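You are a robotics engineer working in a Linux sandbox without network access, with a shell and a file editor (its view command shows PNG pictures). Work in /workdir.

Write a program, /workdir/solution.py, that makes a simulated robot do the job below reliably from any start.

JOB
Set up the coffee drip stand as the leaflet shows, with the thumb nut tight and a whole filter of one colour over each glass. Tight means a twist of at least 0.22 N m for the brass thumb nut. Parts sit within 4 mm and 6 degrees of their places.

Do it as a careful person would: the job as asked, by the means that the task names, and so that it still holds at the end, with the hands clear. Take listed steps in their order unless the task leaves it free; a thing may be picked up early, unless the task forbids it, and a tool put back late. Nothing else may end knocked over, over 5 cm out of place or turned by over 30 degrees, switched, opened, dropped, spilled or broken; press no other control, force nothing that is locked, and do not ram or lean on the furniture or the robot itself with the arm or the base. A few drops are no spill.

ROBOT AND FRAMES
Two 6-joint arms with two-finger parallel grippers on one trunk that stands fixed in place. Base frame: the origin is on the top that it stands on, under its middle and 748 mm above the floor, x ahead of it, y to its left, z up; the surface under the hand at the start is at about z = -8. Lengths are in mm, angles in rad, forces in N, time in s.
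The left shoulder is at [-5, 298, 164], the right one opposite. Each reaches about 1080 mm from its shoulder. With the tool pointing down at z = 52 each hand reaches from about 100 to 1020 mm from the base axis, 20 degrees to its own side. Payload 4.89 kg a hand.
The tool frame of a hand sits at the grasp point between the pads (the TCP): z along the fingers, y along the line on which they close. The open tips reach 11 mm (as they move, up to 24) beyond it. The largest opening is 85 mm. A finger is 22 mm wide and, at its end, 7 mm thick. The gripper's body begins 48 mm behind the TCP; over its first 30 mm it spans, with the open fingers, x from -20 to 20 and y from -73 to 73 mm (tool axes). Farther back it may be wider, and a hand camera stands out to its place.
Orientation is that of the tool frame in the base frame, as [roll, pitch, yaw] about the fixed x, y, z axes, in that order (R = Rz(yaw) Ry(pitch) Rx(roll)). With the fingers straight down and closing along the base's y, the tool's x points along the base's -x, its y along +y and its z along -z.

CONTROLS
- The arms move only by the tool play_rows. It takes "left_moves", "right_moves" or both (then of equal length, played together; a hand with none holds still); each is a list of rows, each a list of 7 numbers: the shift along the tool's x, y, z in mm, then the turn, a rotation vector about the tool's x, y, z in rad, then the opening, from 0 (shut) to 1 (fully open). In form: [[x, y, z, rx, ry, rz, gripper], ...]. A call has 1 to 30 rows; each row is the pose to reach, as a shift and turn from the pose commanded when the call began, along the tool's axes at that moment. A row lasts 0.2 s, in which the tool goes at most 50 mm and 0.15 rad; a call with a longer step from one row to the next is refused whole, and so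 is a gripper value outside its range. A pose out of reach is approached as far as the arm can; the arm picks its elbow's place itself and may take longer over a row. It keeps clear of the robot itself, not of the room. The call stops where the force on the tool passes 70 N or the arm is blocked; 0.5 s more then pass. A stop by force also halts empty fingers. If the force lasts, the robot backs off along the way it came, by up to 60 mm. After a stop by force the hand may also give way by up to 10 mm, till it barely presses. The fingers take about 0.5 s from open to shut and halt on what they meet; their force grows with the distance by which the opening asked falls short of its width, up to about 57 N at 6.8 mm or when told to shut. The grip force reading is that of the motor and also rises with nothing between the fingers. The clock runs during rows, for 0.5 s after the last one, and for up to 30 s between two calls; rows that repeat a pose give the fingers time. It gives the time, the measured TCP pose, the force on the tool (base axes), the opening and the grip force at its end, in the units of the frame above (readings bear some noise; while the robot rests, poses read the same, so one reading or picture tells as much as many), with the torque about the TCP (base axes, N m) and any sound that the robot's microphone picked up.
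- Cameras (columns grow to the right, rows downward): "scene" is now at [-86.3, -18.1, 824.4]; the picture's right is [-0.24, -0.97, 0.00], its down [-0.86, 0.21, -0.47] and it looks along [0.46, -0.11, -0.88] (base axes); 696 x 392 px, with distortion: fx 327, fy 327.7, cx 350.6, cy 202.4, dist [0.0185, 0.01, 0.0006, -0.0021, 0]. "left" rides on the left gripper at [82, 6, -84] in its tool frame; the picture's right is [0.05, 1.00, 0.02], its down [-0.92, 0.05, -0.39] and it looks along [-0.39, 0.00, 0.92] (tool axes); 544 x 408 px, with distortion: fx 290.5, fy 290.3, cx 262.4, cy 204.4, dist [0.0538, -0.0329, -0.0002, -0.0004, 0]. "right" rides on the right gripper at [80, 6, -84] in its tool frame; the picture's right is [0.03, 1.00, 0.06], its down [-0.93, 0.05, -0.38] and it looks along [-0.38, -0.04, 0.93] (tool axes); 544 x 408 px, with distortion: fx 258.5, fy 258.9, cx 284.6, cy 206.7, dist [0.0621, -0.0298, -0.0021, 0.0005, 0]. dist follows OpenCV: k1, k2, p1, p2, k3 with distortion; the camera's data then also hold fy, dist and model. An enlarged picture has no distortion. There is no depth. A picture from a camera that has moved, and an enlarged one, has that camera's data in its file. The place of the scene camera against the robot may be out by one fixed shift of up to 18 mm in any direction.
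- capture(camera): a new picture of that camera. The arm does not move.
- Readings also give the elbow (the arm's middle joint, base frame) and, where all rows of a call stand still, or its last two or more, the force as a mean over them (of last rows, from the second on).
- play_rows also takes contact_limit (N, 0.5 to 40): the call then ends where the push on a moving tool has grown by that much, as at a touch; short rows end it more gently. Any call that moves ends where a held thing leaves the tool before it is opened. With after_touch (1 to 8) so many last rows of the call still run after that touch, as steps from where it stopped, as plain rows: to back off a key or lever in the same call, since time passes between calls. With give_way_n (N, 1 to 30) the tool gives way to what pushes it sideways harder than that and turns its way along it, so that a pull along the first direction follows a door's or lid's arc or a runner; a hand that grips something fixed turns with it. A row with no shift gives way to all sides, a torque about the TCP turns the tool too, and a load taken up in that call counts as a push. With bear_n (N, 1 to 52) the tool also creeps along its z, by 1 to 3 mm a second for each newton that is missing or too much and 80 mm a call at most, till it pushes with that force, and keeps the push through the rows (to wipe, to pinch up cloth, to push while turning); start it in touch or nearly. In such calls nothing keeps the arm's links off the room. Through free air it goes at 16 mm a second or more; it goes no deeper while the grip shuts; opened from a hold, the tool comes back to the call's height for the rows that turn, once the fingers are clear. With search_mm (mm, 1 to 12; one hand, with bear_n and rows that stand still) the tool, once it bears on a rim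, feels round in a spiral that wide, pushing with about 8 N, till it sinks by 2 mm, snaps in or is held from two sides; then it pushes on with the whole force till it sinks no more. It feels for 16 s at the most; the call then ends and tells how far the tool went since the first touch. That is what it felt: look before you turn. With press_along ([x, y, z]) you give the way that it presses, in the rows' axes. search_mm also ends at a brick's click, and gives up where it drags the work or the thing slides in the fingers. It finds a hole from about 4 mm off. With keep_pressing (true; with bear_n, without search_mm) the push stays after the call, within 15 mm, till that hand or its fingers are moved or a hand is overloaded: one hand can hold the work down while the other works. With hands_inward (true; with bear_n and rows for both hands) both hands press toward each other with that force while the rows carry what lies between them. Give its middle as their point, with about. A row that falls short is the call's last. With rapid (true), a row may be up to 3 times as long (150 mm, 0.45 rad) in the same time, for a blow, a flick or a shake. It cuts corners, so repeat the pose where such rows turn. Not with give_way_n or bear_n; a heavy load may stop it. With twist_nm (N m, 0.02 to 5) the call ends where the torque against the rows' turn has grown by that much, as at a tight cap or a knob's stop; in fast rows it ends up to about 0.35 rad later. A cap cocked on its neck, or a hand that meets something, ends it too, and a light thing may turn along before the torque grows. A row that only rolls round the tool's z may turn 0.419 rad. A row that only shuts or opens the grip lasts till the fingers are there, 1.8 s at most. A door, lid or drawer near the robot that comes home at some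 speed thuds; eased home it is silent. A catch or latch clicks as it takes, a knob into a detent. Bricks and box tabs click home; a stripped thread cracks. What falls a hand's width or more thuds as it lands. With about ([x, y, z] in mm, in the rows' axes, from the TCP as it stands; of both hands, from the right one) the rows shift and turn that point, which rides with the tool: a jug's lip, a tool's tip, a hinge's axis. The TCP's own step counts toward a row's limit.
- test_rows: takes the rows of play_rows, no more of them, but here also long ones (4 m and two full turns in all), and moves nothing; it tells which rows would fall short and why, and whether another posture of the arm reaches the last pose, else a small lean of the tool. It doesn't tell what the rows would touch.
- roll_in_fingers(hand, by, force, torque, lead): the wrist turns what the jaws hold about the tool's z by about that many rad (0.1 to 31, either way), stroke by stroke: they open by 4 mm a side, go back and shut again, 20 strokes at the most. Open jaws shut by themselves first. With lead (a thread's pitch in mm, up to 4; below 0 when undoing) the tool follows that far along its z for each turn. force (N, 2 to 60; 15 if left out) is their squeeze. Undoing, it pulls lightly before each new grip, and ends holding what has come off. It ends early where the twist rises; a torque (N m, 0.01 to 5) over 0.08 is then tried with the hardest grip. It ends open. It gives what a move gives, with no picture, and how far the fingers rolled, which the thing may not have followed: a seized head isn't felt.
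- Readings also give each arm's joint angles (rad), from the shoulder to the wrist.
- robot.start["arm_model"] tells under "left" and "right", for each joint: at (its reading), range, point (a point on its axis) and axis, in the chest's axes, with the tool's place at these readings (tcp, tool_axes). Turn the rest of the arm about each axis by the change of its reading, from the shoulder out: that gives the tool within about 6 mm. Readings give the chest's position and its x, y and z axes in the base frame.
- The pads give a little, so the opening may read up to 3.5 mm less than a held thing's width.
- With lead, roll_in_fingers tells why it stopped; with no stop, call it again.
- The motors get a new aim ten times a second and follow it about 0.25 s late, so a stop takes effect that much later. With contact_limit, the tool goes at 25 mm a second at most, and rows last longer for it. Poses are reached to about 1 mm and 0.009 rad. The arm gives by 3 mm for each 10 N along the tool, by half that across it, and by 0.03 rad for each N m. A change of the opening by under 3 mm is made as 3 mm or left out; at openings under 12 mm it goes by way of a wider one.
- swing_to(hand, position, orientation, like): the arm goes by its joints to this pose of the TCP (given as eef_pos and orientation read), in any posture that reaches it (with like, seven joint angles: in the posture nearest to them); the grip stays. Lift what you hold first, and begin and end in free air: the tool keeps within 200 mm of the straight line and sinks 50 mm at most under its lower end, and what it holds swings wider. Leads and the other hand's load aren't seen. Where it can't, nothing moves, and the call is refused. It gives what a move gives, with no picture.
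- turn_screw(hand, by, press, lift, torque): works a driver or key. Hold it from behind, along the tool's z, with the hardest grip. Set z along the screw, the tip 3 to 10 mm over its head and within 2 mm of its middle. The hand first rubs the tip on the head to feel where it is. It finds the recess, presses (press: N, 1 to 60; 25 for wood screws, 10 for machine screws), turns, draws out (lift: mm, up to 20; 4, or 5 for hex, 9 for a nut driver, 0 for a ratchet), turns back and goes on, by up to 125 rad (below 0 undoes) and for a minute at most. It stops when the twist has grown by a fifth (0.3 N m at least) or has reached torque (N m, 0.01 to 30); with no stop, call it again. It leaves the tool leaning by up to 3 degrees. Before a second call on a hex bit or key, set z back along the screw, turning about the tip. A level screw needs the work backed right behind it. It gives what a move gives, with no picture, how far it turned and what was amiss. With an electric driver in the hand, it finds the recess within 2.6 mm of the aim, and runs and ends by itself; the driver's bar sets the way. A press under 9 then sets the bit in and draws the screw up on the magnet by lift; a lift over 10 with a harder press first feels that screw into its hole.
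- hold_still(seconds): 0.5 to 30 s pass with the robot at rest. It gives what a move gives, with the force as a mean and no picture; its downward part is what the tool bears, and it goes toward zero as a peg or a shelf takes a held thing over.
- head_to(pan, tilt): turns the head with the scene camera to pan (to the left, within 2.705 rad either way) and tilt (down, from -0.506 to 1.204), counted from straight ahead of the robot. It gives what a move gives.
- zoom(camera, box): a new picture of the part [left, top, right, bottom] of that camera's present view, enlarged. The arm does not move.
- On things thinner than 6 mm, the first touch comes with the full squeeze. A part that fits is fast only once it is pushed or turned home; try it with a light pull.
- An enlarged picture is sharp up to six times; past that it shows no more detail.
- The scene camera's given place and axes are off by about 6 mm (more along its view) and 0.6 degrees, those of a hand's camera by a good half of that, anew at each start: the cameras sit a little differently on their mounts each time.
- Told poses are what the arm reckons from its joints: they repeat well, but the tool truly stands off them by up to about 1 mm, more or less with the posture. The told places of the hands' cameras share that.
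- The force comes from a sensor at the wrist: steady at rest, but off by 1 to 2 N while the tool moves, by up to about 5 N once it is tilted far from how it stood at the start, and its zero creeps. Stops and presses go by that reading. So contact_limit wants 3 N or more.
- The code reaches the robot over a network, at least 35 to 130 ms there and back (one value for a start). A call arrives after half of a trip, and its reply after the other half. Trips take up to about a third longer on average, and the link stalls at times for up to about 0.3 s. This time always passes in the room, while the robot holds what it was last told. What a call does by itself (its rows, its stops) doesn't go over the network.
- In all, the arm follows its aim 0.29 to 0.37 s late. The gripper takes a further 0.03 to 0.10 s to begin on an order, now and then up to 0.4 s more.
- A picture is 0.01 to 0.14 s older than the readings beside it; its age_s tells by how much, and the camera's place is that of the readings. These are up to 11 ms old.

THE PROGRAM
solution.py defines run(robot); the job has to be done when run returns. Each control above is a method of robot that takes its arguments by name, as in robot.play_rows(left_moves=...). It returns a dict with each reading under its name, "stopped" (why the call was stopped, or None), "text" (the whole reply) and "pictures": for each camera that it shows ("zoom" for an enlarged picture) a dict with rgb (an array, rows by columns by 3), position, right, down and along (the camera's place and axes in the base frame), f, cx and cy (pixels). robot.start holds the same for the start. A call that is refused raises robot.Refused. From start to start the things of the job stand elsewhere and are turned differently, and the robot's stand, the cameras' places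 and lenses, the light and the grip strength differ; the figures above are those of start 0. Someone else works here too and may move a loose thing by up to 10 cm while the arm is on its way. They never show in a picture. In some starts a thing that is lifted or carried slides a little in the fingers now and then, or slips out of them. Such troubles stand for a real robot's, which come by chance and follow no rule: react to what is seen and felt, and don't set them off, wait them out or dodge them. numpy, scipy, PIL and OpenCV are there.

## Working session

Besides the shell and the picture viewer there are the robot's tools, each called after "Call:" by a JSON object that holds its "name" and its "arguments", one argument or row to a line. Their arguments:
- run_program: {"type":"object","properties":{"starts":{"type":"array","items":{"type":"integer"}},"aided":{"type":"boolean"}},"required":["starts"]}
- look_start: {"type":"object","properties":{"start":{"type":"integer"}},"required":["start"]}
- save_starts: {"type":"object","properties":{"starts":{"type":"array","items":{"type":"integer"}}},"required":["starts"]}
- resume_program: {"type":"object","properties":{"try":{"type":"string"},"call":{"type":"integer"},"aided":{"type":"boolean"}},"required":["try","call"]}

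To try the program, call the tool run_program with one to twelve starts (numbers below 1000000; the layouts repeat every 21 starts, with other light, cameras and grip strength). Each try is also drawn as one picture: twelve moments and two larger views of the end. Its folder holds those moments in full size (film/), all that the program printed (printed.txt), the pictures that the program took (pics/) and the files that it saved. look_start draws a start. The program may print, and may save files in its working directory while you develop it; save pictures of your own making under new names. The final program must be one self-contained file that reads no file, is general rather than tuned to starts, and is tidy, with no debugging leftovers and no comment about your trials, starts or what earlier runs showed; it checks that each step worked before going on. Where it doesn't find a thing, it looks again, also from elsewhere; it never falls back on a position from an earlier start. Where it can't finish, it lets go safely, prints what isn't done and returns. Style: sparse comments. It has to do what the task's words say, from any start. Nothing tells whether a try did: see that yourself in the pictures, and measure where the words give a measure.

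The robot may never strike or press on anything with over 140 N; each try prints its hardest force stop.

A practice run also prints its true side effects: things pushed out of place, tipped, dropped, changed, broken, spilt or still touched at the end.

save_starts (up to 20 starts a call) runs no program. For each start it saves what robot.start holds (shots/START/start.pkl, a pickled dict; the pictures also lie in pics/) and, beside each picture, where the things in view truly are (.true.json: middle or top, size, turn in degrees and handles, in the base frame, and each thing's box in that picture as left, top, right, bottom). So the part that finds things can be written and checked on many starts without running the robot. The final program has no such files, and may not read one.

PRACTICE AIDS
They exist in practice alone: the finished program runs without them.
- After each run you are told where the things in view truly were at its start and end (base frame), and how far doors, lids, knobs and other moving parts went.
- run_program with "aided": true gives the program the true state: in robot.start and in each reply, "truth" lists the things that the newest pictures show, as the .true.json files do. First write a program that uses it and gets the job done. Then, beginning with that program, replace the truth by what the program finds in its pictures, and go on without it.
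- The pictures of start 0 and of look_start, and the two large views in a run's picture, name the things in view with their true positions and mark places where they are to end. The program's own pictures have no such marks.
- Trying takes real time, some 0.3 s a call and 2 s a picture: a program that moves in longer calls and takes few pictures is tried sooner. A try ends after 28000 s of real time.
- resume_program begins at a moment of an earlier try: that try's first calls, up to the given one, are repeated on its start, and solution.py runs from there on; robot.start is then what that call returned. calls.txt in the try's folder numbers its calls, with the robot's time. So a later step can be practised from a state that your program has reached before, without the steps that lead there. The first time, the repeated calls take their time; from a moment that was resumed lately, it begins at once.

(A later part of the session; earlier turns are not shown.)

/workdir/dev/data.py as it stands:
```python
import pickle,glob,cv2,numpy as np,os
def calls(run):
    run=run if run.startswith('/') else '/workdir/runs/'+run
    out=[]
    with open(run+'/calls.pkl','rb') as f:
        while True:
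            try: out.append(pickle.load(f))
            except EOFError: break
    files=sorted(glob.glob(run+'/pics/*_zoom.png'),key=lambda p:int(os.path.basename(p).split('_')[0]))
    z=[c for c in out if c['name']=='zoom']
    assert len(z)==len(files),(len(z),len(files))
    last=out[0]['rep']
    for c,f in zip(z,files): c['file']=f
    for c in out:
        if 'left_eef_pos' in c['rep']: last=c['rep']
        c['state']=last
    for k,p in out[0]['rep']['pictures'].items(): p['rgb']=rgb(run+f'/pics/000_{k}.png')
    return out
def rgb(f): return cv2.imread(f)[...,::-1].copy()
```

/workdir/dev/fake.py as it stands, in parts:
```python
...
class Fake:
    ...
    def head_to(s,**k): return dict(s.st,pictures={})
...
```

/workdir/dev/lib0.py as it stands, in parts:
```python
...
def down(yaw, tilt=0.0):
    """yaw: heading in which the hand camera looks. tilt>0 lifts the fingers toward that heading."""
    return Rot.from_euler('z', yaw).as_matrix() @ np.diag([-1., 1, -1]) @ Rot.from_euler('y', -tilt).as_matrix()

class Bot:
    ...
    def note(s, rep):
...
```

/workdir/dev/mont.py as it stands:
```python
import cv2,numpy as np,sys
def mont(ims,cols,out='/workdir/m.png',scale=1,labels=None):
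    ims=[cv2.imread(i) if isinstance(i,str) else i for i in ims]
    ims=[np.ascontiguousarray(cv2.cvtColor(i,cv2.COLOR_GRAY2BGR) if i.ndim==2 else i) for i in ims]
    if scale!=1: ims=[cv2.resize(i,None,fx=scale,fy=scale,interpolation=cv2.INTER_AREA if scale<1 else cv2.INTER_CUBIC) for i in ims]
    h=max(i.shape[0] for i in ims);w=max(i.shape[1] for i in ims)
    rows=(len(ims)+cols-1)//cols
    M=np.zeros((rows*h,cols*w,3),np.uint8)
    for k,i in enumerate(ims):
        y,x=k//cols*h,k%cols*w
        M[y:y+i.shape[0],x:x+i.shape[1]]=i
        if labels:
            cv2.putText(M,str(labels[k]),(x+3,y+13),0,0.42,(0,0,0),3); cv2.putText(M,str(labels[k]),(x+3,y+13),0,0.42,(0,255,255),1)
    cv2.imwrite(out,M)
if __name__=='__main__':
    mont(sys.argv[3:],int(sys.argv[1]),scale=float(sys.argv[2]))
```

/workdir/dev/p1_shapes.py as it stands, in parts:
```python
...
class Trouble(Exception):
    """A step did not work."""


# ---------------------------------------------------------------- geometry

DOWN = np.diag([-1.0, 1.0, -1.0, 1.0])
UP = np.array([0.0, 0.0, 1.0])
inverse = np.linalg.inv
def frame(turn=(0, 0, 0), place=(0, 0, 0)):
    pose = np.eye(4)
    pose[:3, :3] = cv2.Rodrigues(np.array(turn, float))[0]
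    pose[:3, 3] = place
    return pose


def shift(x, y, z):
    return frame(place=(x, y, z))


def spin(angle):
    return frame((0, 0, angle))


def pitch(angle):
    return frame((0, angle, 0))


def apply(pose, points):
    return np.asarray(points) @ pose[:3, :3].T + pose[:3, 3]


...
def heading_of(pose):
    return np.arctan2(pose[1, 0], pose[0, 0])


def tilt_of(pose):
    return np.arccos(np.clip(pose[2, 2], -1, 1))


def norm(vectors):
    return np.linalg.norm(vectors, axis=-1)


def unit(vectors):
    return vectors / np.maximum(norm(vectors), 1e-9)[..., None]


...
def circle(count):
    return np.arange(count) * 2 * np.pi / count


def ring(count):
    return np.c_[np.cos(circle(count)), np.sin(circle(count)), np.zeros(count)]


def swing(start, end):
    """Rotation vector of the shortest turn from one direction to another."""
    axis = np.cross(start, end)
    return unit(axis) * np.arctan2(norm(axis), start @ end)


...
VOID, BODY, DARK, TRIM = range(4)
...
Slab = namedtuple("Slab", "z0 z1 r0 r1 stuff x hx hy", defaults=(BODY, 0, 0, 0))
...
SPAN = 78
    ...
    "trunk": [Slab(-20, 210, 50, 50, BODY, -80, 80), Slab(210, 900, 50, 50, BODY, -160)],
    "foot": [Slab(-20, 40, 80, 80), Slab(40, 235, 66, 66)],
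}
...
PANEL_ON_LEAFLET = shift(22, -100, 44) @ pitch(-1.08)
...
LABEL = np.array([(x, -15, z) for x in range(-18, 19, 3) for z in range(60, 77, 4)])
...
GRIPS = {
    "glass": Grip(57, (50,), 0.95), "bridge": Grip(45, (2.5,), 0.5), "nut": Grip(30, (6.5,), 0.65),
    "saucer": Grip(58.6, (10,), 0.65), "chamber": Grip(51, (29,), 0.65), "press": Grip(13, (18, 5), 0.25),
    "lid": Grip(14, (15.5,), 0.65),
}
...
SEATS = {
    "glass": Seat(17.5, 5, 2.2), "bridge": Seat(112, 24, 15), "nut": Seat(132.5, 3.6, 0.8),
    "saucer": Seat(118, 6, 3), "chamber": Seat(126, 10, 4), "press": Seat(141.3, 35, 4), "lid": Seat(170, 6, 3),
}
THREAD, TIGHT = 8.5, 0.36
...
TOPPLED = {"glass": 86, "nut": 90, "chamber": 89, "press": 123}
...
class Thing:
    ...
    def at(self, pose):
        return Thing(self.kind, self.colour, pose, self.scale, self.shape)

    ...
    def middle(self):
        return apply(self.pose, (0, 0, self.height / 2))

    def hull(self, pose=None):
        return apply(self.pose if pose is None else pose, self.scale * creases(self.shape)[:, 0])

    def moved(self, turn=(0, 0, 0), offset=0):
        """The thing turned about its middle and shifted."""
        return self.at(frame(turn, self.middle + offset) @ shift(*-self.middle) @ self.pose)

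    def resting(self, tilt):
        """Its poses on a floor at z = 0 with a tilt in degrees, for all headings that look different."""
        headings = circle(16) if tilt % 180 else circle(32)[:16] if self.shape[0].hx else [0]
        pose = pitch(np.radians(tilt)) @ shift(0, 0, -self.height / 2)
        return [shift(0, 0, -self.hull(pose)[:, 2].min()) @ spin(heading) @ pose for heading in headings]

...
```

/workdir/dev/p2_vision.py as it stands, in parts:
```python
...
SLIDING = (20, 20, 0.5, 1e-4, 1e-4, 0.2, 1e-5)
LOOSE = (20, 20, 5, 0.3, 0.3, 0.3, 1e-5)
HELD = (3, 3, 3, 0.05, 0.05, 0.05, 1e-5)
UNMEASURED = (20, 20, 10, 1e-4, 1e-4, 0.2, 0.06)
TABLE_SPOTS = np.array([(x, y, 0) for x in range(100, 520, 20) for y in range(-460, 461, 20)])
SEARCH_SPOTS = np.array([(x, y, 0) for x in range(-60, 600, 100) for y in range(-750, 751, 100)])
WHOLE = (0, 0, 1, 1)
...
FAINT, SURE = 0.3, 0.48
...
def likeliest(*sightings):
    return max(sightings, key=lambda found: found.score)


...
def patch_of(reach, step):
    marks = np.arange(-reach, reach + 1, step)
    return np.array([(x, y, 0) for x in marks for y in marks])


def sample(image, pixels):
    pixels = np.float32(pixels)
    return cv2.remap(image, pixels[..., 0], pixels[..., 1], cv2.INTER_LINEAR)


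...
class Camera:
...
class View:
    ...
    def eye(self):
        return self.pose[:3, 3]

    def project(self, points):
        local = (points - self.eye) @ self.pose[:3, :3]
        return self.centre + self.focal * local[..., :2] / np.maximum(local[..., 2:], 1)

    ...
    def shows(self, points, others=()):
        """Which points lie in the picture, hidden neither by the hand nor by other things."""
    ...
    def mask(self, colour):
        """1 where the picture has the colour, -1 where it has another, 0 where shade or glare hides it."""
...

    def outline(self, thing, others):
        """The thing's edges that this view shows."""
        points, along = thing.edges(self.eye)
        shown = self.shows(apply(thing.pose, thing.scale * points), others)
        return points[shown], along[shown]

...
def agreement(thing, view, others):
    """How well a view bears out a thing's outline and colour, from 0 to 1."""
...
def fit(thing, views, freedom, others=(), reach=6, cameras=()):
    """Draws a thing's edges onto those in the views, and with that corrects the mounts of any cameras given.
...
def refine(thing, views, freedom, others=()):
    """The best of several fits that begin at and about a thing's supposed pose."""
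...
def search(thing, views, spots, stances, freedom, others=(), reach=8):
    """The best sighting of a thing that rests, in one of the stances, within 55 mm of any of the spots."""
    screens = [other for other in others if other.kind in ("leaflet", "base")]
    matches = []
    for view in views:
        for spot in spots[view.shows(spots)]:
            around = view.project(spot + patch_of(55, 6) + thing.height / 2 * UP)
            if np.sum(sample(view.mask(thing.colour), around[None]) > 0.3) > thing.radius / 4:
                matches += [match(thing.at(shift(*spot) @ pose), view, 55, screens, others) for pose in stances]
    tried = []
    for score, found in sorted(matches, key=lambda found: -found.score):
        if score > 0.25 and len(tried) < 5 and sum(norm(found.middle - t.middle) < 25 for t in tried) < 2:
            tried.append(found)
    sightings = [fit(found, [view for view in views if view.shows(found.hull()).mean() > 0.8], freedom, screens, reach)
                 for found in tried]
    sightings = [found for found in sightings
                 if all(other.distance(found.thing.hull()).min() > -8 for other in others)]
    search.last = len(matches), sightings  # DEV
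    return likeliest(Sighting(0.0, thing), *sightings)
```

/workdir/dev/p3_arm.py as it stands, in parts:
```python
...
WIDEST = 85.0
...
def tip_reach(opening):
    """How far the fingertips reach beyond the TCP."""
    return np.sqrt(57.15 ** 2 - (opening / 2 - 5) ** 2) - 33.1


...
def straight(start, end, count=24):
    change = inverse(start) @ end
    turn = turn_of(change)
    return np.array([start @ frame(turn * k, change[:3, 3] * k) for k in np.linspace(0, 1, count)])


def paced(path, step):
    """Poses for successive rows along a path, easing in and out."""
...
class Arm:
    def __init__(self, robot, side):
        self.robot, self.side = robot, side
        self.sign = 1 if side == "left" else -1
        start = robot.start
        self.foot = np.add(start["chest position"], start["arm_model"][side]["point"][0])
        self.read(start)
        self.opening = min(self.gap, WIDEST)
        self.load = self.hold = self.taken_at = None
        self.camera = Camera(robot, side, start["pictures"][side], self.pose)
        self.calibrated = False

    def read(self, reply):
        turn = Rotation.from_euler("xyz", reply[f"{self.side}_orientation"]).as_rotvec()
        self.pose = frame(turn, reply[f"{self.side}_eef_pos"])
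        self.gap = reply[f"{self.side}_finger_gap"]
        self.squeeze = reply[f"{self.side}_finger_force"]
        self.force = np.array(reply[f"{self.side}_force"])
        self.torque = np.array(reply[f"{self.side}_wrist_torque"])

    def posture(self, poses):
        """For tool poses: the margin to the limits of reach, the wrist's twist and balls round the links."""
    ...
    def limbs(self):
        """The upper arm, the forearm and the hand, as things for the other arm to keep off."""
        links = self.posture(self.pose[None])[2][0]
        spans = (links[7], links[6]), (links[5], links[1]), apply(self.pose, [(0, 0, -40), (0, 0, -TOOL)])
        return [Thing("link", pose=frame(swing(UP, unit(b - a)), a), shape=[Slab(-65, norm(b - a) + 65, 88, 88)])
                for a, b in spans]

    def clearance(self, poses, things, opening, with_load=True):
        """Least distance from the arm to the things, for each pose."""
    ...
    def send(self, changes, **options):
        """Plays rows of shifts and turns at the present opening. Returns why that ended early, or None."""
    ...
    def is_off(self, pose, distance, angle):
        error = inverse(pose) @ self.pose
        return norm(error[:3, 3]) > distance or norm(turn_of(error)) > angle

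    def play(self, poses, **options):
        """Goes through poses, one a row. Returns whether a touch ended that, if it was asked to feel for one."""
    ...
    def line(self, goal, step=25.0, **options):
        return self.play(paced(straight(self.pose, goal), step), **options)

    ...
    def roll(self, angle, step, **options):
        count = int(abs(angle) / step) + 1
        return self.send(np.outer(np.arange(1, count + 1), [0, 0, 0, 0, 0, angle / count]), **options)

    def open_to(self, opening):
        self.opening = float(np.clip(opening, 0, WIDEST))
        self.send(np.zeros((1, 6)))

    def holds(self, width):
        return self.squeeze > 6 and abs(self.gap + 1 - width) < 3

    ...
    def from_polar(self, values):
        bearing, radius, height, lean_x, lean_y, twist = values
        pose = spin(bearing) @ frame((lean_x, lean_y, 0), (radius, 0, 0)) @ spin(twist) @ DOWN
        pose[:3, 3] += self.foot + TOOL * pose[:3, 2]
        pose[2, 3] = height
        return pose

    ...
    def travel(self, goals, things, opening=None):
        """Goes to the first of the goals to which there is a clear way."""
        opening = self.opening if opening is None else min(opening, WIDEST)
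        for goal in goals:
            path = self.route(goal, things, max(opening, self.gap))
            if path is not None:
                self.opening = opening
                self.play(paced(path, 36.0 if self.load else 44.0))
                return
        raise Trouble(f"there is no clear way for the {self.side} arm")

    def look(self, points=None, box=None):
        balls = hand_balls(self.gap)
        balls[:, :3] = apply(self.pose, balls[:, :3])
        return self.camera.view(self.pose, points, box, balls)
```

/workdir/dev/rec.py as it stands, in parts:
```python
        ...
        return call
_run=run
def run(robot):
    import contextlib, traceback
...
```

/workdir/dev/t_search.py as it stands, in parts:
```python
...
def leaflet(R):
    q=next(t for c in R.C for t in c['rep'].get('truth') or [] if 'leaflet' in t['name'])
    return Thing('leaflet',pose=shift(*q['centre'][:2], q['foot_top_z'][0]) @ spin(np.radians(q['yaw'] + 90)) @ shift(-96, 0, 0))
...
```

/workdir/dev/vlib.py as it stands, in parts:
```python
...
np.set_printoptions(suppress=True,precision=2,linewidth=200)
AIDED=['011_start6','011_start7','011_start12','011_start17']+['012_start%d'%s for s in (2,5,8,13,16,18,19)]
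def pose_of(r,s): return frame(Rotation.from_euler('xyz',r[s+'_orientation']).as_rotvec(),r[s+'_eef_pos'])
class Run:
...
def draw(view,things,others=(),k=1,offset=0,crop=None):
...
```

View /workdir/m.png

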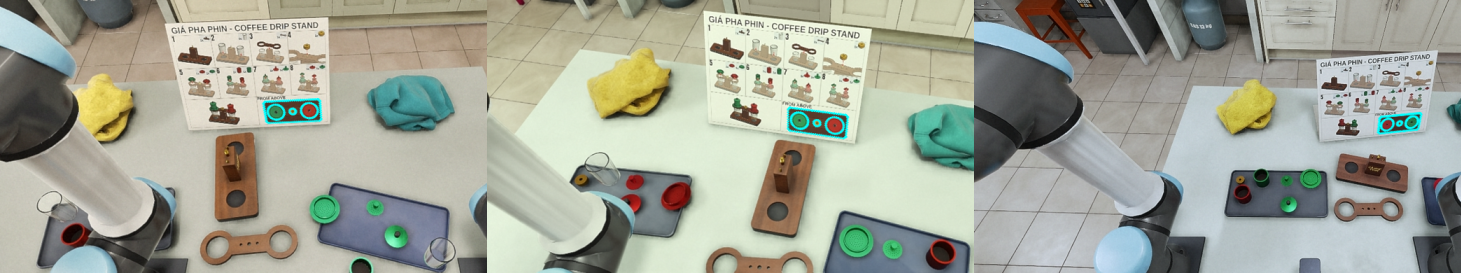

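```bash
cd /workdir/dev; cat > ed.py <<'E'
def edit(path, pairs):
    s=open(path).read()
    for a,b in pairs:
        assert a in s,(path,a)
        s=s.replace(a,b)
    open(path,'w').write(s)
E
python3 - <<'E'
from ed import edit
edit('p2_vision.py',[('''    matches = []
    for view in views:
        for spot in spots[view.shows(spots)]:
            around = view.project(spot + patch_of(55, 6) + thing.height / 2 * UP)
            if np.sum(sample(view.mask(thing.colour), around[None]) > 0.3) > thing.radius / 4:
''','''    around = thing.at(stances[0]).middle + patch_of(np.clip(thing.radius + 20, 55, 100), 6)
    matches = []
    for view in views:
        for spot in spots[view.shows(spots)]:
            if np.sum(view.tint(thing.colour, spot + around) > 0.3) > thing.radius / 4:
'''),
('''    def outline(self, thing, others):''','''    def tint(self, colour, points):
        return sample(self.mask(colour), self.project(points)[None])[0]

    def outline(self, thing, others):''')])
E
cat > p4_job.py <<'E'


# ---------------------------------------------------------------- the job

ATTEMPTS = 6
LEANS = (0, *(sign * lean for lean in (0.1, 0.2, 0.33, 0.46, 0.6, 0.8, 1.0, 1.25) for sign in (1, -1)))
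PROBES = np.vstack([np.zeros(3), 1.2 * ring(5), -2.4 * ring(7), np.zeros(3)])

Grasp = namedtuple("Grasp", "merit arm pose opening")


def upright(place, heading, lean):
    return shift(*place) @ spin(heading) @ DOWN @ pitch(-lean)


def hover(poses):
    return shift(0, 0, 20) @ poses @ shift(0, 0, -45)


class Part(Thing):
    """A thing of the kit, which goes on its support at one end of the stand or in the middle."""

    def __init__(self, kind, colour, support=None, side=0):
        super().__init__(kind, colour)
        self.support, self.side, self.seated = support, side, support is None

    @property
    def width(self):
        return GRIPS[self.kind].width * self.scale

    @property
    def headings(self):
        return circle(2 if self.shape[0].hx else 24)

    @property
    def seat(self):
        pose = self.support.pose @ shift((self.side - self.support.side) * SPAN * self.scale, 0, 0)
        beneath = SEATS[self.support.kind].height if self.support.support else 0
        return shift(0, 0, (SEATS[self.kind].height - beneath) * self.scale) @ pose

    def grip(self, heading, lean, height):
        """The tool's pose in the part's frame, with the fingertips at a height."""
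        overlap = min(11, self.width / 3)
        pivot = height * self.scale + 3 + 8 * abs(np.sin(lean)) + (overlap - 3) * np.cos(lean)
        return upright((0, 0, pivot), heading, lean) @ shift(0, 0, overlap - tip_reach(self.width))

    def accept(self, sighting, least=SURE):
        note(self, sighting, least)  # DEV
        if sighting.score > least:
            self.pose = sighting.thing.pose
        return sighting.score > least


class Job:
    def __init__(self, robot):
        self.robot = robot
        self.arms = [Arm(robot, side) for side in ("left", "right")]
        self.arm = min(self.arms, key=lambda arm: arm.sign * arm.pose[1, 3])
        self.fixtures = [Thing("trunk", pose=np.eye(4))]
        self.fixtures += [Thing("foot", pose=shift(*arm.foot[:2], 0)) for arm in self.arms]
        self.base = Part("base", "wooden")
        bridge = Part("bridge", "wooden", self.base)
        saucers = [Part("saucer", "green", bridge, 1), Part("saucer", "red", bridge, -1)]
        chambers = [Part("chamber", saucer.colour, saucer, saucer.side) for saucer in saucers]
        self.parts = [Part("glass", "clear", self.base, side) for side in (1, -1)]
        self.parts += [bridge, Part("nut", "brass", bridge), *saucers, *chambers]
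        self.parts += [Part(kind, chamber.colour, chamber, chamber.side)
                       for kind in ("press", "lid") for chamber in chambers]
        self.scene, self.scene_views, self.hand_views, self.surveys = None, [], [], 0

    @property
    def table(self):
        return 0 if self.base.pose is None else self.base.pose[2, 3]

    def things(self, but=None):
        return [thing for thing in (*self.fixtures, self.base, *self.parts)
                if thing.pose is not None and thing not in (but, self.arm.load)]

    # ------------------------------------------------------------ moving

    def obstacles(self, arm):
        return self.things() + [limb for other in self.arms if other is not arm for limb in other.limbs()]

    def park(self, arm):
        """Swings an arm out to its side, as far as there is a way."""
        if arm.sign * arm.pose[1, 3] < 750:
            goals = np.array([arm.from_polar([arm.sign * bearing, 520, 340, 0, 0, -0.3 * arm.sign])
                              for bearing in np.linspace(1.25, -1.25, 11)])
            obstacles = self.obstacles(arm)
            arm.travel(goals[arm.clearance(goals, obstacles, WIDEST) > 25], obstacles, WIDEST)

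    def use(self, arm):
        for other in self.arms:
            if other is not arm:
                self.park(other)
        self.arm = arm

    def go_view(self, target, distance, lean, twist=None):
        """Brings the hand's camera before a target, as nearly as it can at the distance, lean and twist."""
        arm, obstacles = self.arm, self.obstacles(self.arm)
        past_load = arm.load is not None and arm.load.kind == "bridge"
        ray = np.array((-0.39, 0.33, 0.86) if past_load else (-0.2, 0, 0.98))
        options = np.array([(farther, tipped, heading) for farther in (0, 60, 120)
                            for tipped in (0, -0.2, 0.2, 0.45) for heading in circle(24)])
        poses = np.array([upright(target, heading, lean + tipped)
                          @ shift(*-(arm.camera.mount[:3, 3] + (distance + farther) * ray))
                          for farther, tipped, heading in options])
        margins, twists, _ = arm.posture(poses)
        twist = arm.twist(arm.pose) / 2 if twist is None else twist
        order = np.argsort(options[:, 0] / 35 + 5 * abs(options[:, 1]) + abs(twists - twist))
        usable = (margins > 5) & (arm.clearance(poses, obstacles, arm.gap if arm.load else WIDEST) > 20)
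        arm.travel(poses[order[usable[order]]][:40:5], obstacles, None if arm.load else WIDEST)

    # ------------------------------------------------------------ finding

    def survey(self):
        """Pictures of the whole table from the hands, turned differently each time, and then from the head."""
        self.hand_views = []
        for arm in sorted(self.arms, key=lambda arm: arm is not self.arm):
            self.use(arm)
            for x, y in ((120, -20), (310, 100), (310, 370), (300, 630)):
                with suppress(NoWay):
                    self.go_view(np.array([x, arm.sign * y, 0]), 545, -0.39, (0, 1.2, -1.2)[self.surveys % 3])
                    self.hand_views += [arm.look(box=(left, 0, left + 0.66, 0.72)) for left in (0, 0.34)]
        self.surveys += 1
        self.park(self.arm)
        self.scene_views = [self.scene.view(np.eye(4), (x, y, 0) + patch_of(300, 600))
                            for x in (200, 600) for y in (-230, 230)]

    def find_glasses_by_feet(self):
        self.robot.head_to(pan=0.0, tilt=1.15)
        self.scene = Camera(self.robot, "scene", self.robot.capture(camera="scene")["pictures"]["scene"], np.eye(4))
        self.scene.view(np.eye(4), TABLE_SPOTS)
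        feet = [arm.foot * (1, 1, 0) for arm in self.arms]
        views = [self.scene.view(np.eye(4), foot + patch_of(240, 480)) for foot in feet]
        spots = np.vstack([foot + patch_of(150, 100) for foot in feet])
        for glass in self.parts[:2]:
            glass.scale = 1.04
            found = search(glass, views, spots, glass.resting(0), UNMEASURED, self.things())
            glass.accept(found)
            glass.scale = found.thing.scale

    def read_leaflet(self):
        """Notes where the leaflet stands. Returns 1 if it shows the green filter on the left, else -1."""
        stances = [spin(heading) @ shift(0, 0, 39) @ pitch(-1.08) @ spin(side * np.pi / 2)
                   for heading in np.linspace(-0.5, 0.5, 7) for side in (-1, 1)]
        spots = SEARCH_SPOTS + (400, 0, 0)
        found = search(Thing("panel", "green"), self.scene_views, spots, stances, LOOSE)
        for arm in self.arms:
            for y in (0, 300 * arm.sign):
                if found.score < 0.6:
                    with suppress(NoWay):
                        self.use(arm)
                        self.go_view(np.array([600, y, 40]), 500, 0.1)
                        found = search(found.thing, [arm.look(box=WHOLE)], spots, stances, LOOSE)
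        if found.score < 0.6:
            raise Trouble("the leaflet was not found")
        left = np.sign(found.thing.pose[1, 0])
        heading = heading_of(found.thing.pose) - left * np.pi / 2
        pose = shift(*found.thing.middle[:2], 0) @ spin(heading) @ shift(*-PANEL_ON_LEAFLET[:2, 3], 0)
        self.fixtures.append(Thing("leaflet", pose=pose))
        print("leaflet", round(found.score, 2), left, pose[:2, 3].round())  # DEV
        return left

    def stand(self):
        """The base with all that is seated on it, as one thing."""
        shape = list(self.base.shape)
        for part in self.parts:
            rise = SEATS[part.kind].height - THREAD * (part.kind == "nut")
            shape += [slab._replace(z0=slab.z0 + rise, z1=slab.z1 + rise, x=slab.x + part.side * SPAN,
                                    stuff=slab.stuff if part.colour == "wooden" or slab.stuff == VOID else TRIM)
                      for slab in part.shape if part.seated]
        return Thing("base", "wooden", self.base.pose, self.base.scale, shape)

    def move_stand(self, pose):
        change = pose @ inverse(self.base.pose)
        for part in (self.base, *self.parts):
            if part.seated:
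                part.pose = change @ part.pose

    def refind_stand(self):
        stand = self.stand()
        stances = [spin(heading_of(stand.pose) + turn) for turn in np.linspace(-0.9, 0.9, 13)]
        for lean in (-0.2, 0.15, -0.45):
            self.go_view(self.base.middle, 400, lean)
            found = search(stand, [self.arm.look(box=WHOLE)], stand.pose[:3, 3] + patch_of(100, 100),
                           stances, UNMEASURED)
            note(self.base, found, FAINT)  # DEV
            if found.score > FAINT:
                self.move_stand(shift(0, 0, self.table - found.thing.pose[2, 3]) @ found.thing.pose)
                return
        raise Trouble("the stand is not where it was")

    def calibrate(self, arm):
        """Corrects a hand's camera from all round the stand; the first to do so also measures the kit."""
        self.use(arm)
        freedom = SLIDING if any(other.calibrated for other in self.arms) else UNMEASURED
        for _ in range(3):
            stand, views = self.stand(), []
            for distance, lean, twist in ((380, -0.2, -2.6), (270, 0.25, -1.4), (330, -0.65, 0),
                                          (240, -0.2, 0.3), (380, 0.2, 1.5), (260, -0.2, 2.6)):
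                self.go_view(self.base.middle - 25 * UP, distance, lean, twist)
                views.append(arm.look(stand.hull()))
            score, stand = fit(stand, views, freedom, reach=20, cameras=[arm.camera])
            print("calibrated", arm.side, round(score, 2), round(stand.scale, 3), stand.pose[:3, 3].round(1))  # DEV
            if score > SURE and min(agreement(stand, view, self.fixtures) for view in views) > FAINT:
                self.move_stand(stand.pose)
                for part in (self.base, *self.parts):
                    part.scale = stand.scale
                arm.calibrated = True
                return views
            arm.camera.correction = np.eye(4)
            self.refind_stand()
        raise Trouble(f"the {arm.side} camera could not measure the stand")

    def calibrate_arms(self):
        """Calibrates the arms that need it and can get to the stand. Returns their pictures."""
        views = []
        for arm in self.arms:
            if not arm.calibrated:
                with suppress(NoWay):
                    views += self.calibrate(arm)
        if not any(arm.calibrated for arm in self.arms):
            raise Trouble("neither arm can get to the stand")
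        return views

    def lettering(self, pose, views):
        """How golden the front of the post looks, if the base has that pose."""
        points = apply(pose, self.base.scale * LABEL)
        facing = [view for view in views if unit(points[0] - view.eye) @ pose[:3, 1] > 0.15]
        return max((view.tint("brass", points).mean() for view in facing if view.shows(points).all()), default=-0.7)

    def seek(self, part, views, spots):
        """The best sighting of a loose part, standing or toppled, about the spots."""
        spots = spots * (1, 1, 0) + (self.table + 3) * UP
        found = search(part, views, spots, part.resting(0), LOOSE, self.things(part))
        if found.score < SURE and part.kind in TOPPLED:
            toppled = search(part, views, spots, part.resting(TOPPLED[part.kind]), LOOSE, self.things(part))
            found = likeliest(found, toppled)
        return found

    def find_parts(self):
        calibrated = [arm.camera for arm in self.arms if arm.calibrated]
        views = [view for view in self.hand_views if view.camera in calibrated]
        for part in sorted(self.parts, key=lambda part: (part.colour == "clear", -part.radius)):
            if not part.seated:
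                found = self.seek(part, views, SEARCH_SPOTS)
                if found.score < SURE:
                    found = likeliest(found, self.seek(part, self.scene_views, SEARCH_SPOTS))
                part.accept(found, FAINT)

    def inspect(self, part, lean, earlier=()):
        """Measures a part from close by, looking round for it if it has moved. Returns the pictures of it."""
        for tipped in (0, 0.3, -0.25, 0):
            self.go_view(part.middle, 250, lean + tipped)
            views = [*earlier, self.arm.look(part.hull())]
            found = refine(part, views, LOOSE, self.things(part))
            if part.accept(found):
                return views
            earlier = ()
            around = self.seek(part, [self.arm.look(box=WHOLE)], part.middle + patch_of(160, 80))
            part.accept(likeliest(found, around), FAINT)
        if not part.seated:
            part.pose = None
        raise Trouble("it is not where it was")

    def is_still_there(self, part, freedom, others):
        """Whether a picture from where the hand is shows a part about where it was, which it measures anew."""
        return part.accept(refine(part, [self.arm.look(part.hull())], freedom, others), 0.4)

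    def prepare(self):
        self.find_glasses_by_feet()
        for arm in self.arms:
            arm.rise(max(0, 340 - arm.pose[2, 3]), 44)
        while self.base.pose is None:
            if self.surveys == 3:
                raise Trouble("the stand's base was not found")
            self.survey()
            found = search(self.base, self.hand_views, SEARCH_SPOTS, self.base.resting(0), UNMEASURED, reach=15)
            if self.base.accept(found, FAINT):
                self.base.scale = found.thing.scale
        green_left = self.read_leaflet()
        views = self.calibrate_arms()
        # Seen from the lettered front, the base's x runs to the right; from here on it points to the green end.
        turned = self.base.pose @ spin(np.pi)
        if green_left * (self.lettering(self.base.pose, views) - self.lettering(turned, views)) > 0:
            self.base.pose = turned
        self.find_parts()
        self.parts[:2] = sorted(self.parts[:2], key=lambda glass: np.inf if glass.pose is None else
                                min(norm(glass.middle - arm.foot) for arm in self.arms))

    # ------------------------------------------------------------ handling

    def plan(self, part, tried):
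        """The best grasp of a part that can also set it on its seat, unlike those tried."""
        grip, things = GRIPS[part.kind], self.things(part)
        options = np.array([(heading, lean, height)
                            for height in grip.heights for lean in LEANS for heading in part.headings])
        frames = np.array([part.grip(*option) for option in options])
        poses, leans = part.pose @ frames, abs(options[:, 1])
        costs = 8 * leans + 3 * (leans > grip.lean) - options[:, 2] / 4 + 3 * abs(poses[:, 2, 1])
        costs += sum(5 * (poses[:, :3, 1] @ pose[:3, 1]) ** 4 for pose in tried)
        floor = Thing("floor", pose=shift(0, 0, part.hull()[:, 2].min()))
        grasps = []
        for arm in self.arms:
            margins, twists, _ = arm.posture(poses)
            at_seat = np.min([arm.posture(shift(0, 0, rise) @ part.seat @ frames)[0] for rise in (0, 70)], axis=0)
            at_seat = np.repeat(at_seat.reshape(-1, len(part.headings)).max(1), len(part.headings))
            margins = np.min([margins, arm.posture(hover(poses))[0], at_seat - 5], axis=0)
            usable = np.flatnonzero((margins > 0) & (poses[:, 2, 2] < -0.55) & arm.calibrated)
            effort = norm(part.middle - arm.foot) / 120 - 1.5 * (arm is self.arm)
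            for spare in (14, 8):
                opening, ends = min(part.width + spare, WIDEST), poses[usable]
                stages = ends, (ends + hover(ends)) / 2, hover(ends)
                gaps = np.min([arm.clearance(stage, things, opening) for stage in stages], axis=0)
                merits = np.minimum(gaps, 6) + np.minimum(gaps, 20) / 10 + spare / 4 - effort
                merits += (np.minimum(margins, 10) / 10 - 0.4 * abs(twists) - costs)[usable]
                clear = (gaps > -2) & (arm.clearance(ends, [floor], opening) > 0)
                grasps += [Grasp(merit, arm, pose, opening) for merit, pose in zip(merits[clear], ends[clear])]
        if not grasps:
            raise Trouble("no hand can get at it")
        return max(grasps, key=lambda grasp: grasp.merit)

    def pinned_end(self, bridge, view):
        """The end of the bridge, 1 or -1, on which something lies, or 0."""
        covered = []
        for side in (1, -1):
            points = apply(bridge.pose, bridge.scale * (36 * ring(40) + (side * SPAN, 0, 12)))
            covered.append(np.mean((view.tint("wooden", points) < -0.1) & view.shows(points, self.things(bridge))))
        return int(covered[0] > covered[1] + 0.08) - int(covered[1] > covered[0] + 0.08)

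    def pick(self, part, tried):
        self.use(min((arm for arm in self.arms if arm.calibrated),
                     key=lambda arm: norm(part.middle - arm.foot) - 180 * (arm is self.arm)))
        views = self.inspect(part, -0.1)
        pinned = self.pinned_end(part, views[0]) if part.kind == "bridge" else 0
        _, arm, grasp, opening = self.plan(part, tried)
        hold = inverse(grasp) @ part.pose
        self.use(arm)
        arm.travel([hover(grasp)], self.obstacles(arm), opening)
        views.append(arm.look(part.hull()))
        found = refine(part, views, LOOSE, self.things(part))
        if not part.accept(found, FAINT) or refine(part, views[1:], LOOSE, self.things(part)).score < 0.4:
            raise Trouble("it has moved")
        supposed = grasp @ hold
        if len(part.headings) > 2:
            tipped = frame(swing(supposed[:3, 2], part.pose[:3, 2]), part.pose[:3, 3])
            part.pose = tipped @ shift(*-supposed[:3, 3]) @ supposed
        grasp = part.pose @ inverse(hold)
        if arm.is_off(hover(grasp), 5, 0.06):
            arm.line(hover(grasp))
        arm.line(grasp, 5, contact_limit=6)
        tried.append(grasp)
        if arm.is_off(grasp, 4.5, 0.1):
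            raise Trouble("the fingers met something on their way")
        if not self.is_still_there(part, LOOSE, self.things(part)):
            raise Trouble("it has moved")
        arm.open_to(part.width - 4.5)
        print(f"  grip {arm.side} lean {np.pi - tilt_of(hold):.2f} gap {arm.gap - part.width:.1f} sq {arm.squeeze} F {arm.force} pinned {pinned}")  # DEV
        if not arm.holds(part.width):
            raise Trouble("the fingers missed it")
        arm.load, arm.hold = part, hold
        if pinned:
            arm.line(shift(*-45 * pinned * part.pose[:3, 0]) @ arm.pose, 8, contact_limit=15)
        arm.taken_at = arm.pose
        arm.rise(100, 16)

    def landing(self, part):
        """The tool's pose that seats the held part, and how far above that the hand has to let go."""
        arm = self.arm
        ends = np.array([part.seat @ spin(heading) @ inverse(arm.hold) for heading in part.headings])
        margins, twists, _ = arm.posture(ends)
        margins = np.minimum(margins, arm.posture(shift(0, 0, 60) @ ends)[0])
        for drop in np.arange(0, SEATS[part.kind].depth * part.scale, 2):
            gaps = arm.clearance(shift(0, 0, drop) @ ends, self.obstacles(arm), part.width + 6, with_load=False)
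            usable = (margins > 0) & (gaps > 1.5)
            if usable.any():
                merits = np.minimum(gaps, 12) / 2 - abs(twists - arm.twist(arm.pose))
                return ends[usable][merits[usable].argmax()], drop
        raise Trouble("the hand cannot seat it as it is held")

    def feel_in(self, part, end, drop):
        """Lowers the held part, at places round the supposed one, till it sinks into its seat."""
        arm, seat, rim = self.arm, SEATS[part.kind], -np.inf
        for probe in PROBES:
            start, bottom = (shift(*(probe + z * UP)) @ end for z in (arm.pose[2, 3] - end[2, 3], drop or -6))
            touched = arm.play(paced(straight(start, bottom), 3), contact_limit=4)
            height = arm.pose[2, 3] - end[2, 3]
            print(f"  touch {touched} {height:.1f} drop {drop} at {(arm.pose - end)[:2, 3].round(1)}")  # DEV
            if not touched and not self.is_still_there(part.support, SLIDING, self.things(part.support)):
                break
            if height < max(seat.slack + drop, rim - 0.6 * seat.depth):
                return
            if height < seat.depth + 4:
                rim = max(rim, height)
            arm.rise(6)
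        raise Trouble("it does not go into its seat")

    def place(self, part):
        arm, support = self.arm, part.support
        for second_look in (False, True):
            self.go_view(part.seat[:3, 3], 170 + SEATS[part.kind].depth + part.height, 0, arm.twist(self.landing(part)[0]))
            part.pose = arm.pose @ arm.hold
            if not arm.holds(part.width) or not self.is_still_there(part, HELD, ()):
                raise Trouble("it has slipped")
            arm.hold = inverse(arm.pose) @ part.pose
            if self.is_still_there(support, SLIDING, [*self.things(support), part]):
                break
            if second_look:
                raise Trouble(f"the {support} is not where it was")
            self.refind_stand()
        end, drop = self.landing(part)
        above = shift(0, 0, SEATS[part.kind].depth * part.scale + 20) @ end
        arm.travel([above], self.obstacles(arm))
        self.feel_in(part, end, drop)
        arm.open_to(part.width + 6)
        arm.load, part.pose = None, part.seat
        arm.rise(SEATS[part.kind].depth + 30, 20)

    def confirm(self, part, sunk=0):
        """Makes sure, if in doubt from a second side, that a part sits on its seat."""
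        views = ()
        for lean in (-0.2, 0.2):
            views = self.inspect(part, lean, views)
            if len(views) > 1:
                self.is_still_there(part.support, SLIDING, self.things(part.support))
            seat = shift(0, 0, -sunk) @ part.seat
            error = part.middle - part.at(seat).middle
            print(f"  sits {error.round(1)} tilt {tilt_of(part.pose):.2f}")  # DEV
            if norm(error[:2]) < 3.3 and abs(error[2]) < 4 and tilt_of(part.pose) < max(0.08, 2.5 / part.radius):
                part.pose = shift(*part.middle[:2], seat[2, 3]) @ spin(heading_of(part.pose))
                part.seated = True
                return
        raise Trouble("it does not sit right")

    def tighten(self, nut):
        """Runs the nut down the thread stroke by stroke, then twists it tight while pressing the stand down."""
        arm = self.arm
        grip = shift(*nut.middle[:2], nut.seat[2, 3] - THREAD * nut.scale) @ nut.grip(0, 0, 8)
        wound = grip @ spin(arm.twist(grip) - 2.7)
        arm.travel([shift(0, 0, 40) @ wound], self.obstacles(arm), nut.width + 12)
        arm.line(wound, 5, contact_limit=6)
        for _ in range(16):
            arm.open_to(nut.width - 3.5)
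            if not arm.holds(nut.width):
                raise Trouble("the fingers missed it")
            stop = arm.roll(5.0, 0.34, bear_n=4, twist_nm=0.15)
            print("  stroke", arm.pose[:3, 3].round(1), arm.force, arm.torque[2], (stop or "")[:70])  # DEV
            if stop and self.twist_tight():
                arm.open_to(nut.width + 12)
                arm.rise(50)
                return
            arm.open_to(nut.width + 9)
            arm.roll(arm.twist(arm.pose) - 2.7, 0.41)
            arm.line(wound)
        raise Trouble("it does not get tight")

    def twist_tight(self):
        arm = self.arm
        arm.open_to(0)
        for count in range(8):
            arm.send(np.outer((0, 0, 0, 1, 2, 3, 3, 3), [0, 0, 0, 0, 0, 0.04]), bear_n=15)
            print("  tight", arm.force, arm.torque[2])  # DEV
            if arm.torque[2] > TIGHT or (count > 1 and arm.torque[2] < 0.1):
                break
        return arm.torque[2] > TIGHT

    def let_go(self):
        """Sets down whatever the hand holds where it came from, and lifts the hand clear."""
        arm, part = self.arm, self.arm.load
        if part and arm.squeeze > 6:
            arm.travel([shift(0, 0, 40) @ arm.taken_at], self.obstacles(arm))
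            arm.line(shift(0, 0, -10) @ arm.taken_at, 4, contact_limit=4)
            part.pose = arm.pose @ arm.hold
        elif part:
            part.pose = shift(*(arm.pose @ arm.hold)[:2, 3], self.table) @ spin(heading_of(arm.pose @ arm.hold))
        arm.load = None
        if arm.squeeze > 6:
            arm.open_to(arm.gap + 10)
        arm.rise(np.clip(340 - arm.pose[2, 3], 0, 70), 20)

    def install(self, part):
        tried, tight = [], part.kind != "nut"
        for attempt in range(ATTEMPTS):
            self.robot.tag = str(part); print(f"{self.robot.n} t={self.robot.t:.0f} {part} #{attempt}")  # DEV
            try:
                if not part.seated:
                    if self.calibrate_arms() or part.pose is None or attempt == 3:
                        self.survey()
                        self.find_parts()
                    if part.pose is None:
                        raise Trouble("it was not found")
                    self.pick(part, tried)
                    self.place(part)
                    self.confirm(part)
                elif not tight:
                    self.refind_stand()
                    self.inspect(part, -0.2)
                if part.kind == "nut":
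                    self.tighten(part)
                    self.refind_stand()
                    part.pose = shift(0, 0, -THREAD * part.scale) @ part.seat
                    self.confirm(part, THREAD * part.scale)
                return
            except Trouble as trouble:
                print(f"{part}: {trouble}")
                self.let_go()
        raise Trouble(f"the {part} could not be fitted")

    def withdraw(self):
        with suppress(Trouble):
            self.let_go()
        with suppress(Trouble):
            self.park(self.arm)


def run(robot):
    job = Job(robot)
    done = 0
    try:
        job.prepare()
        for part in job.parts:
            job.install(part)
            done += 1
        print("The drip stand is set up.")
    except Trouble as trouble:
        print(f"Stopped, as {trouble}. Not done: {', '.join(map(str, job.parts[done:]))}.")
    finally:
        job.withdraw()
E
python3 - <<'E'
from ed import edit
edit('p1_shapes.py',[('''    """A step did not work."""
''','''    """A step did not work."""


class NoWay(Trouble):
    """An arm has no clear way to where it should go."""
'''),('''    "foot": [''','''    "floor": [Slab(-300, 0, 2000, 2000)],
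    "foot": [''')])
edit('p3_arm.py',[('raise Trouble(f"there is no clear','raise NoWay(f"there is no clear')])
edit('rec.py',[("_run=run\n",'''def note(part,found,least):
    t=found.thing; who=_sys._getframe(2).f_code.co_name
    if who=='is_still_there': who=_sys._getframe(3).f_code.co_name+'?'
    if t.pose is None: print(f'  {who} {part} none'); return
    print(f"  {who} {part} {found.score:.2f}{'' if found.score>least else ' LOW'} {t.middle.round(1)} tilt {np.degrees(tilt_of(t.pose)):.0f}",'' if part.pose is None else f'd {(t.middle-part.middle).round(1)}')
np.set_printoptions(suppress=True)
_run=run
''')])
E
cat > build.sh <<'E'
#!/bin/bash
# build.sh dev|final
cd /workdir/dev
if [ "$1" = final ]; then cat p1_shapes.py p2_vision.py p3_arm.py p4_job.py | grep -v '# DEV$' > ../solution.py
else cat p1_shapes.py p2_vision.py p3_arm.py p4_job.py rec.py > ../solution.py; fi
python3 -m py_compile ../solution.py && wc -l ../solution.py
E
chmod +x build.sh; ./build.sh dev; python3 -m pyflakes ../solution.py 2>&1 | head; python3 t_b.py | cut -c1-110 | head -11
```

```text
1409 ../solution.py
python3.13: No module named pyflakes
6 bridge 0.80 0.00 0.00 | panel 0.94 [0.94 0.94 0.35 0.35 0.31] left -1.0 [14.  4. -5.] [-0.   -0.03  0.  ] 1s
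7 bridge 0.82 0.00 0.00 | panel 0.68 [0.68 0.68 0.4  0.4  0.39] left 1.0 [  4.  -5. -19.] [-0.05 -0.04 -0.03] 
12 bridge 0.84 0.00 0.00 | panel 0.41 [0.34 0.34 0.41 0.41 0.32] left -1.0 [  8. 101.  14.] [ 0.13  0.02 -0.14
17 | panel 0.71 [0.71 0.71 0.43 0.43 0.39] left 1.0 [ -5.   3. -20.] [-0.02 -0.03 -0.02] 1s | 0.71 min 0.65 [-
2 bridge 0.84 0.00 0.00 | panel 0.74 [0.74 0.74 0.39 0.39 0.35] left 1.0 [ -4.  -4. -16.] [-0.06 -0.04 -0.04] 
5 bridge 0.85 0.00 0.00 | panel 0.88 [0.88 0.88 0.34 0.34 0.4 ] left -1.0 [  0. -16.  -8.] [-0.01 -0.03  0.  ]
8 bridge 0.81 0.00 0.00 | panel 0.89 [0.89 0.89 0.36 0.35 0.31] left -1.0 [-6. -2. -1.] [ 0.03 -0.04  0.02] 1s
13 bridge 0.68 0.28 0.00 | panel 0.63 [0.63 0.63 0.41 0.41 0.36] left 1.0 [ -4.  13. -11.] [ 0.03 -0.05  0.02]
16 bridge 0.84 0.00 0.00 | panel 0.94 [0.94 0.94 0.35 0.31 0.33] left -1.0 [ 5. -4. -7.] [-0.   -0.01 -0.  ] 1
18 bridge 0.84 0.00 0.00 | panel 0.91 [0.9  0.91 0.4  0.36 0.4 ] left 1.0 [-7.  4. -8.] [-0.03 -0.02 -0.03] 1s
19 bridge 0.84 0.00 0.00 | panel 0.92 [0.92 0.92 0.19 0.18 0.3 ] left 1.0 [-5.  2. -7.] [ 0.01 -0.01  0.02] 1s
```

```bash
cd /workdir/dev; cat > t.py <<'E'
from vlib import *
from t_search import leaflet
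ims=[];lb=[]
st=[spin(h)@shift(0,0,39)@pitch(-1.08)@spin(e*np.pi/2) for h in np.linspace(-.5,.5,7) for e in (-1,1)]
for name in AIDED:
    R=Run(name); V=[v for v in R.views('survey') if v.camera.name=='scene']; t0=time.time()
    sc,p=search(Thing('panel','green'),V,SEARCH_SPOTS+(400,0,0),st,UNMEASURED)
    L=leaflet(R); q=Thing('panel','green',L.pose@PANEL_ON_LEAFLET@spin(np.pi/2))
    print(name,np.array([s for s,_ in search.last[1]]),(p.middle-q.middle).round(),[int((v.tint('green',q.middle+patch_of(100,6))>.3).sum()) for v in V],round(time.time()-t0))
    if name=='011_start12': ims=[draw(V[0],[]),np.uint8(127+127*V[0].mask('green'))]
mont(ims,3,scale=1)
E
python3 t.py
```

```text
011_start6 [0.92 0.92 0.4  0.36 0.22] [8. 8. 1.] [48, 48] 2
011_start7 [0.95 0.95 0.4  0.4  0.27] [-11.  -5.   0.] [54, 55] 1
011_start12 [0.94 0.94 0.29 0.29 0.4 ] [-18.  -3.   3.] [53, 53] 1
011_start17 [0.95 0.95 0.43 0.43 0.37] [-19.   3.  -5.] [50, 50] 1
012_start2 [0.95 0.95 0.38 0.38 0.32] [-20.  -1.   2.] [54, 55] 1
012_start5 [0.88 0.88 0.35 0.35 0.37] [ -3. -15.  -0.] [53, 53] 1
012_start8 [0.91 0.91 0.32 0.32 0.31] [-10.  -1.   3.] [49, 50] 1
012_start13 [0.91 0.91 0.37 0.38 0.28] [-17.  10.   0.] [53, 53] 2
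012_start16 [0.95 0.95 0.35 0.35 0.34] [ 0. -2. -1.] [59, 59] 1
012_start18 [0.97 0.97 0.38 0.38 0.31] [-15.   6.   4.] [50, 48] 1
012_start19 [0.97 0.97 0.21 0.19 0.25] [-11.   4.   0.] [56, 57] 1
```

View /workdir/m.png

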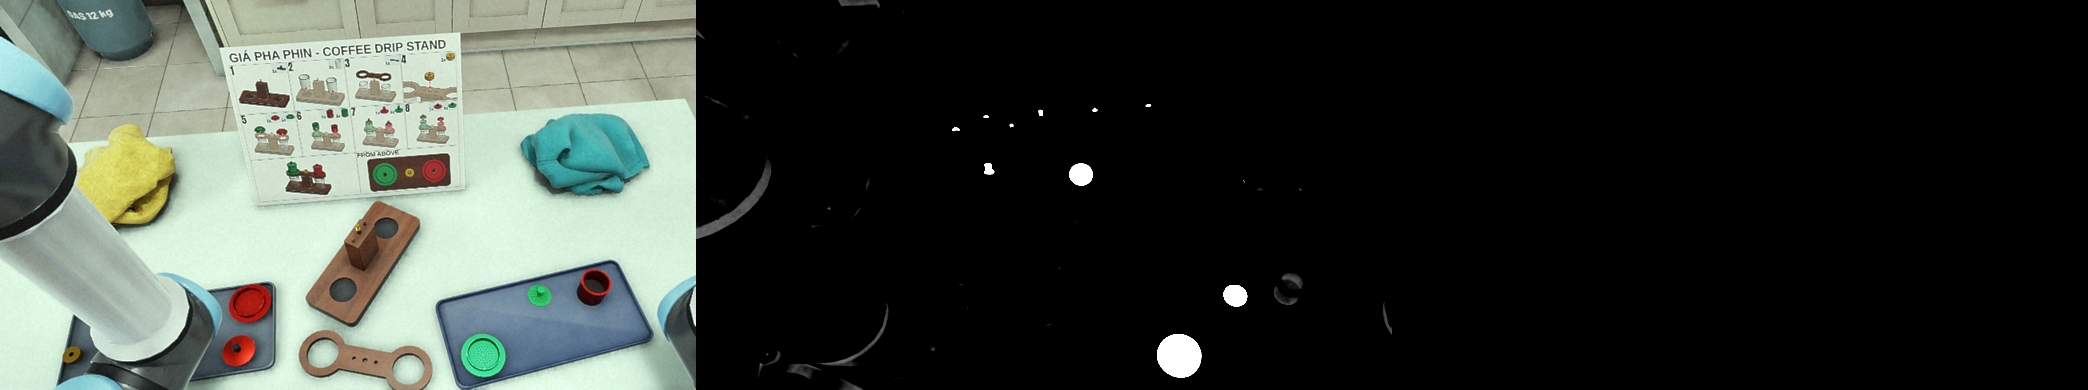

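```bash
cd /workdir/dev; python3 - <<'E'
from ed import edit
edit('p2_vision.py',[("view, 55, screens, others)","view, 72, screens, others)"),("within 55 mm of any of the spots","in the 100 mm square about any of the spots")])
edit('p4_job.py',[("stances, LOOSE)","stances, UNMEASURED)"),("patch_of(160, 80)","patch_of(150, 100)"),
('''        tried, tight = [], part.kind != "nut"
''','''        tried = []
'''),("elif not tight:","else:")])
E
./build.sh dev
```

```text
1409 ../solution.py
```

Call:
{"name": "run_program", "arguments": {
  "starts": [7]
}}

```text
start 7: the program ran to its end; ended at 688 s after 384 calls; force stops 0; side effects: none; picture: runs/014_start7/film.png
truly, at the start (base frame, mm): phin stand base middle [383.0, 234.0, 61.0], turned 8.0 degrees; filter bridge middle [192.0, 179.0, 0.0], turned -85.0 degrees; green phin saucer middle [280.0, -5.0, 15.0], turned 102.0 degrees; green phin chamber middle [123.0, -86.0, 19.0], turned -8.0 degrees; green phin press middle [288.0, -136.0, 12.0], turned 97.0 degrees; green phin lid middle [211.0, -181.0, 12.0], turned -152.0 degrees; tasting glass middle [275.0, 655.0, 35.0], turned -26.0 degrees; red phin saucer middle [233.0, 429.0, 7.0], turned -81.0 degrees; red phin chamber middle [204.0, 587.0, 23.0], turned 22.0 degrees; red phin press middle [263.0, 566.0, 11.0], turned -3.0 degrees; tasting glass middle [158.0, -266.0, 35.0], turned -29.0 degrees; brass thumb nut middle [299.0, 459.0, 6.0], turned -125.0 degrees; drip stand leaflet middle [643.0, 191.0, 127.0], turned -87.0 degrees
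truly, at the end (base frame, mm): phin stand base middle [379.0, 233.0, 61.0], turned 9.0 degrees; filter bridge middle [378.0, 233.0, 111.0], turned 9.0 degrees; green phin saucer middle [302.0, 221.0, 119.0], turned 128.0 degrees; green phin chamber middle [302.0, 221.0, 143.0], turned 51.0 degrees; green phin lid middle [303.0, 221.0, 176.0], turned -129.0 degrees; tasting glass middle [303.0, 221.0, 48.0], turned -123.0 degrees; red phin saucer middle [454.0, 244.0, 119.0], turned -134.0 degrees; red phin chamber middle [454.0, 244.0, 143.0], turned -60.0 degrees; red phin press middle [454.0, 242.0, 146.0], turned -83.0 degrees; red phin lid middle [453.0, 244.0, 176.0], turned -4.0 degrees; tasting glass middle [454.0, 244.0, 48.0], turned -49.0 degrees; brass thumb nut middle [379.0, 233.0, 124.0], turned -133.0 degrees
```

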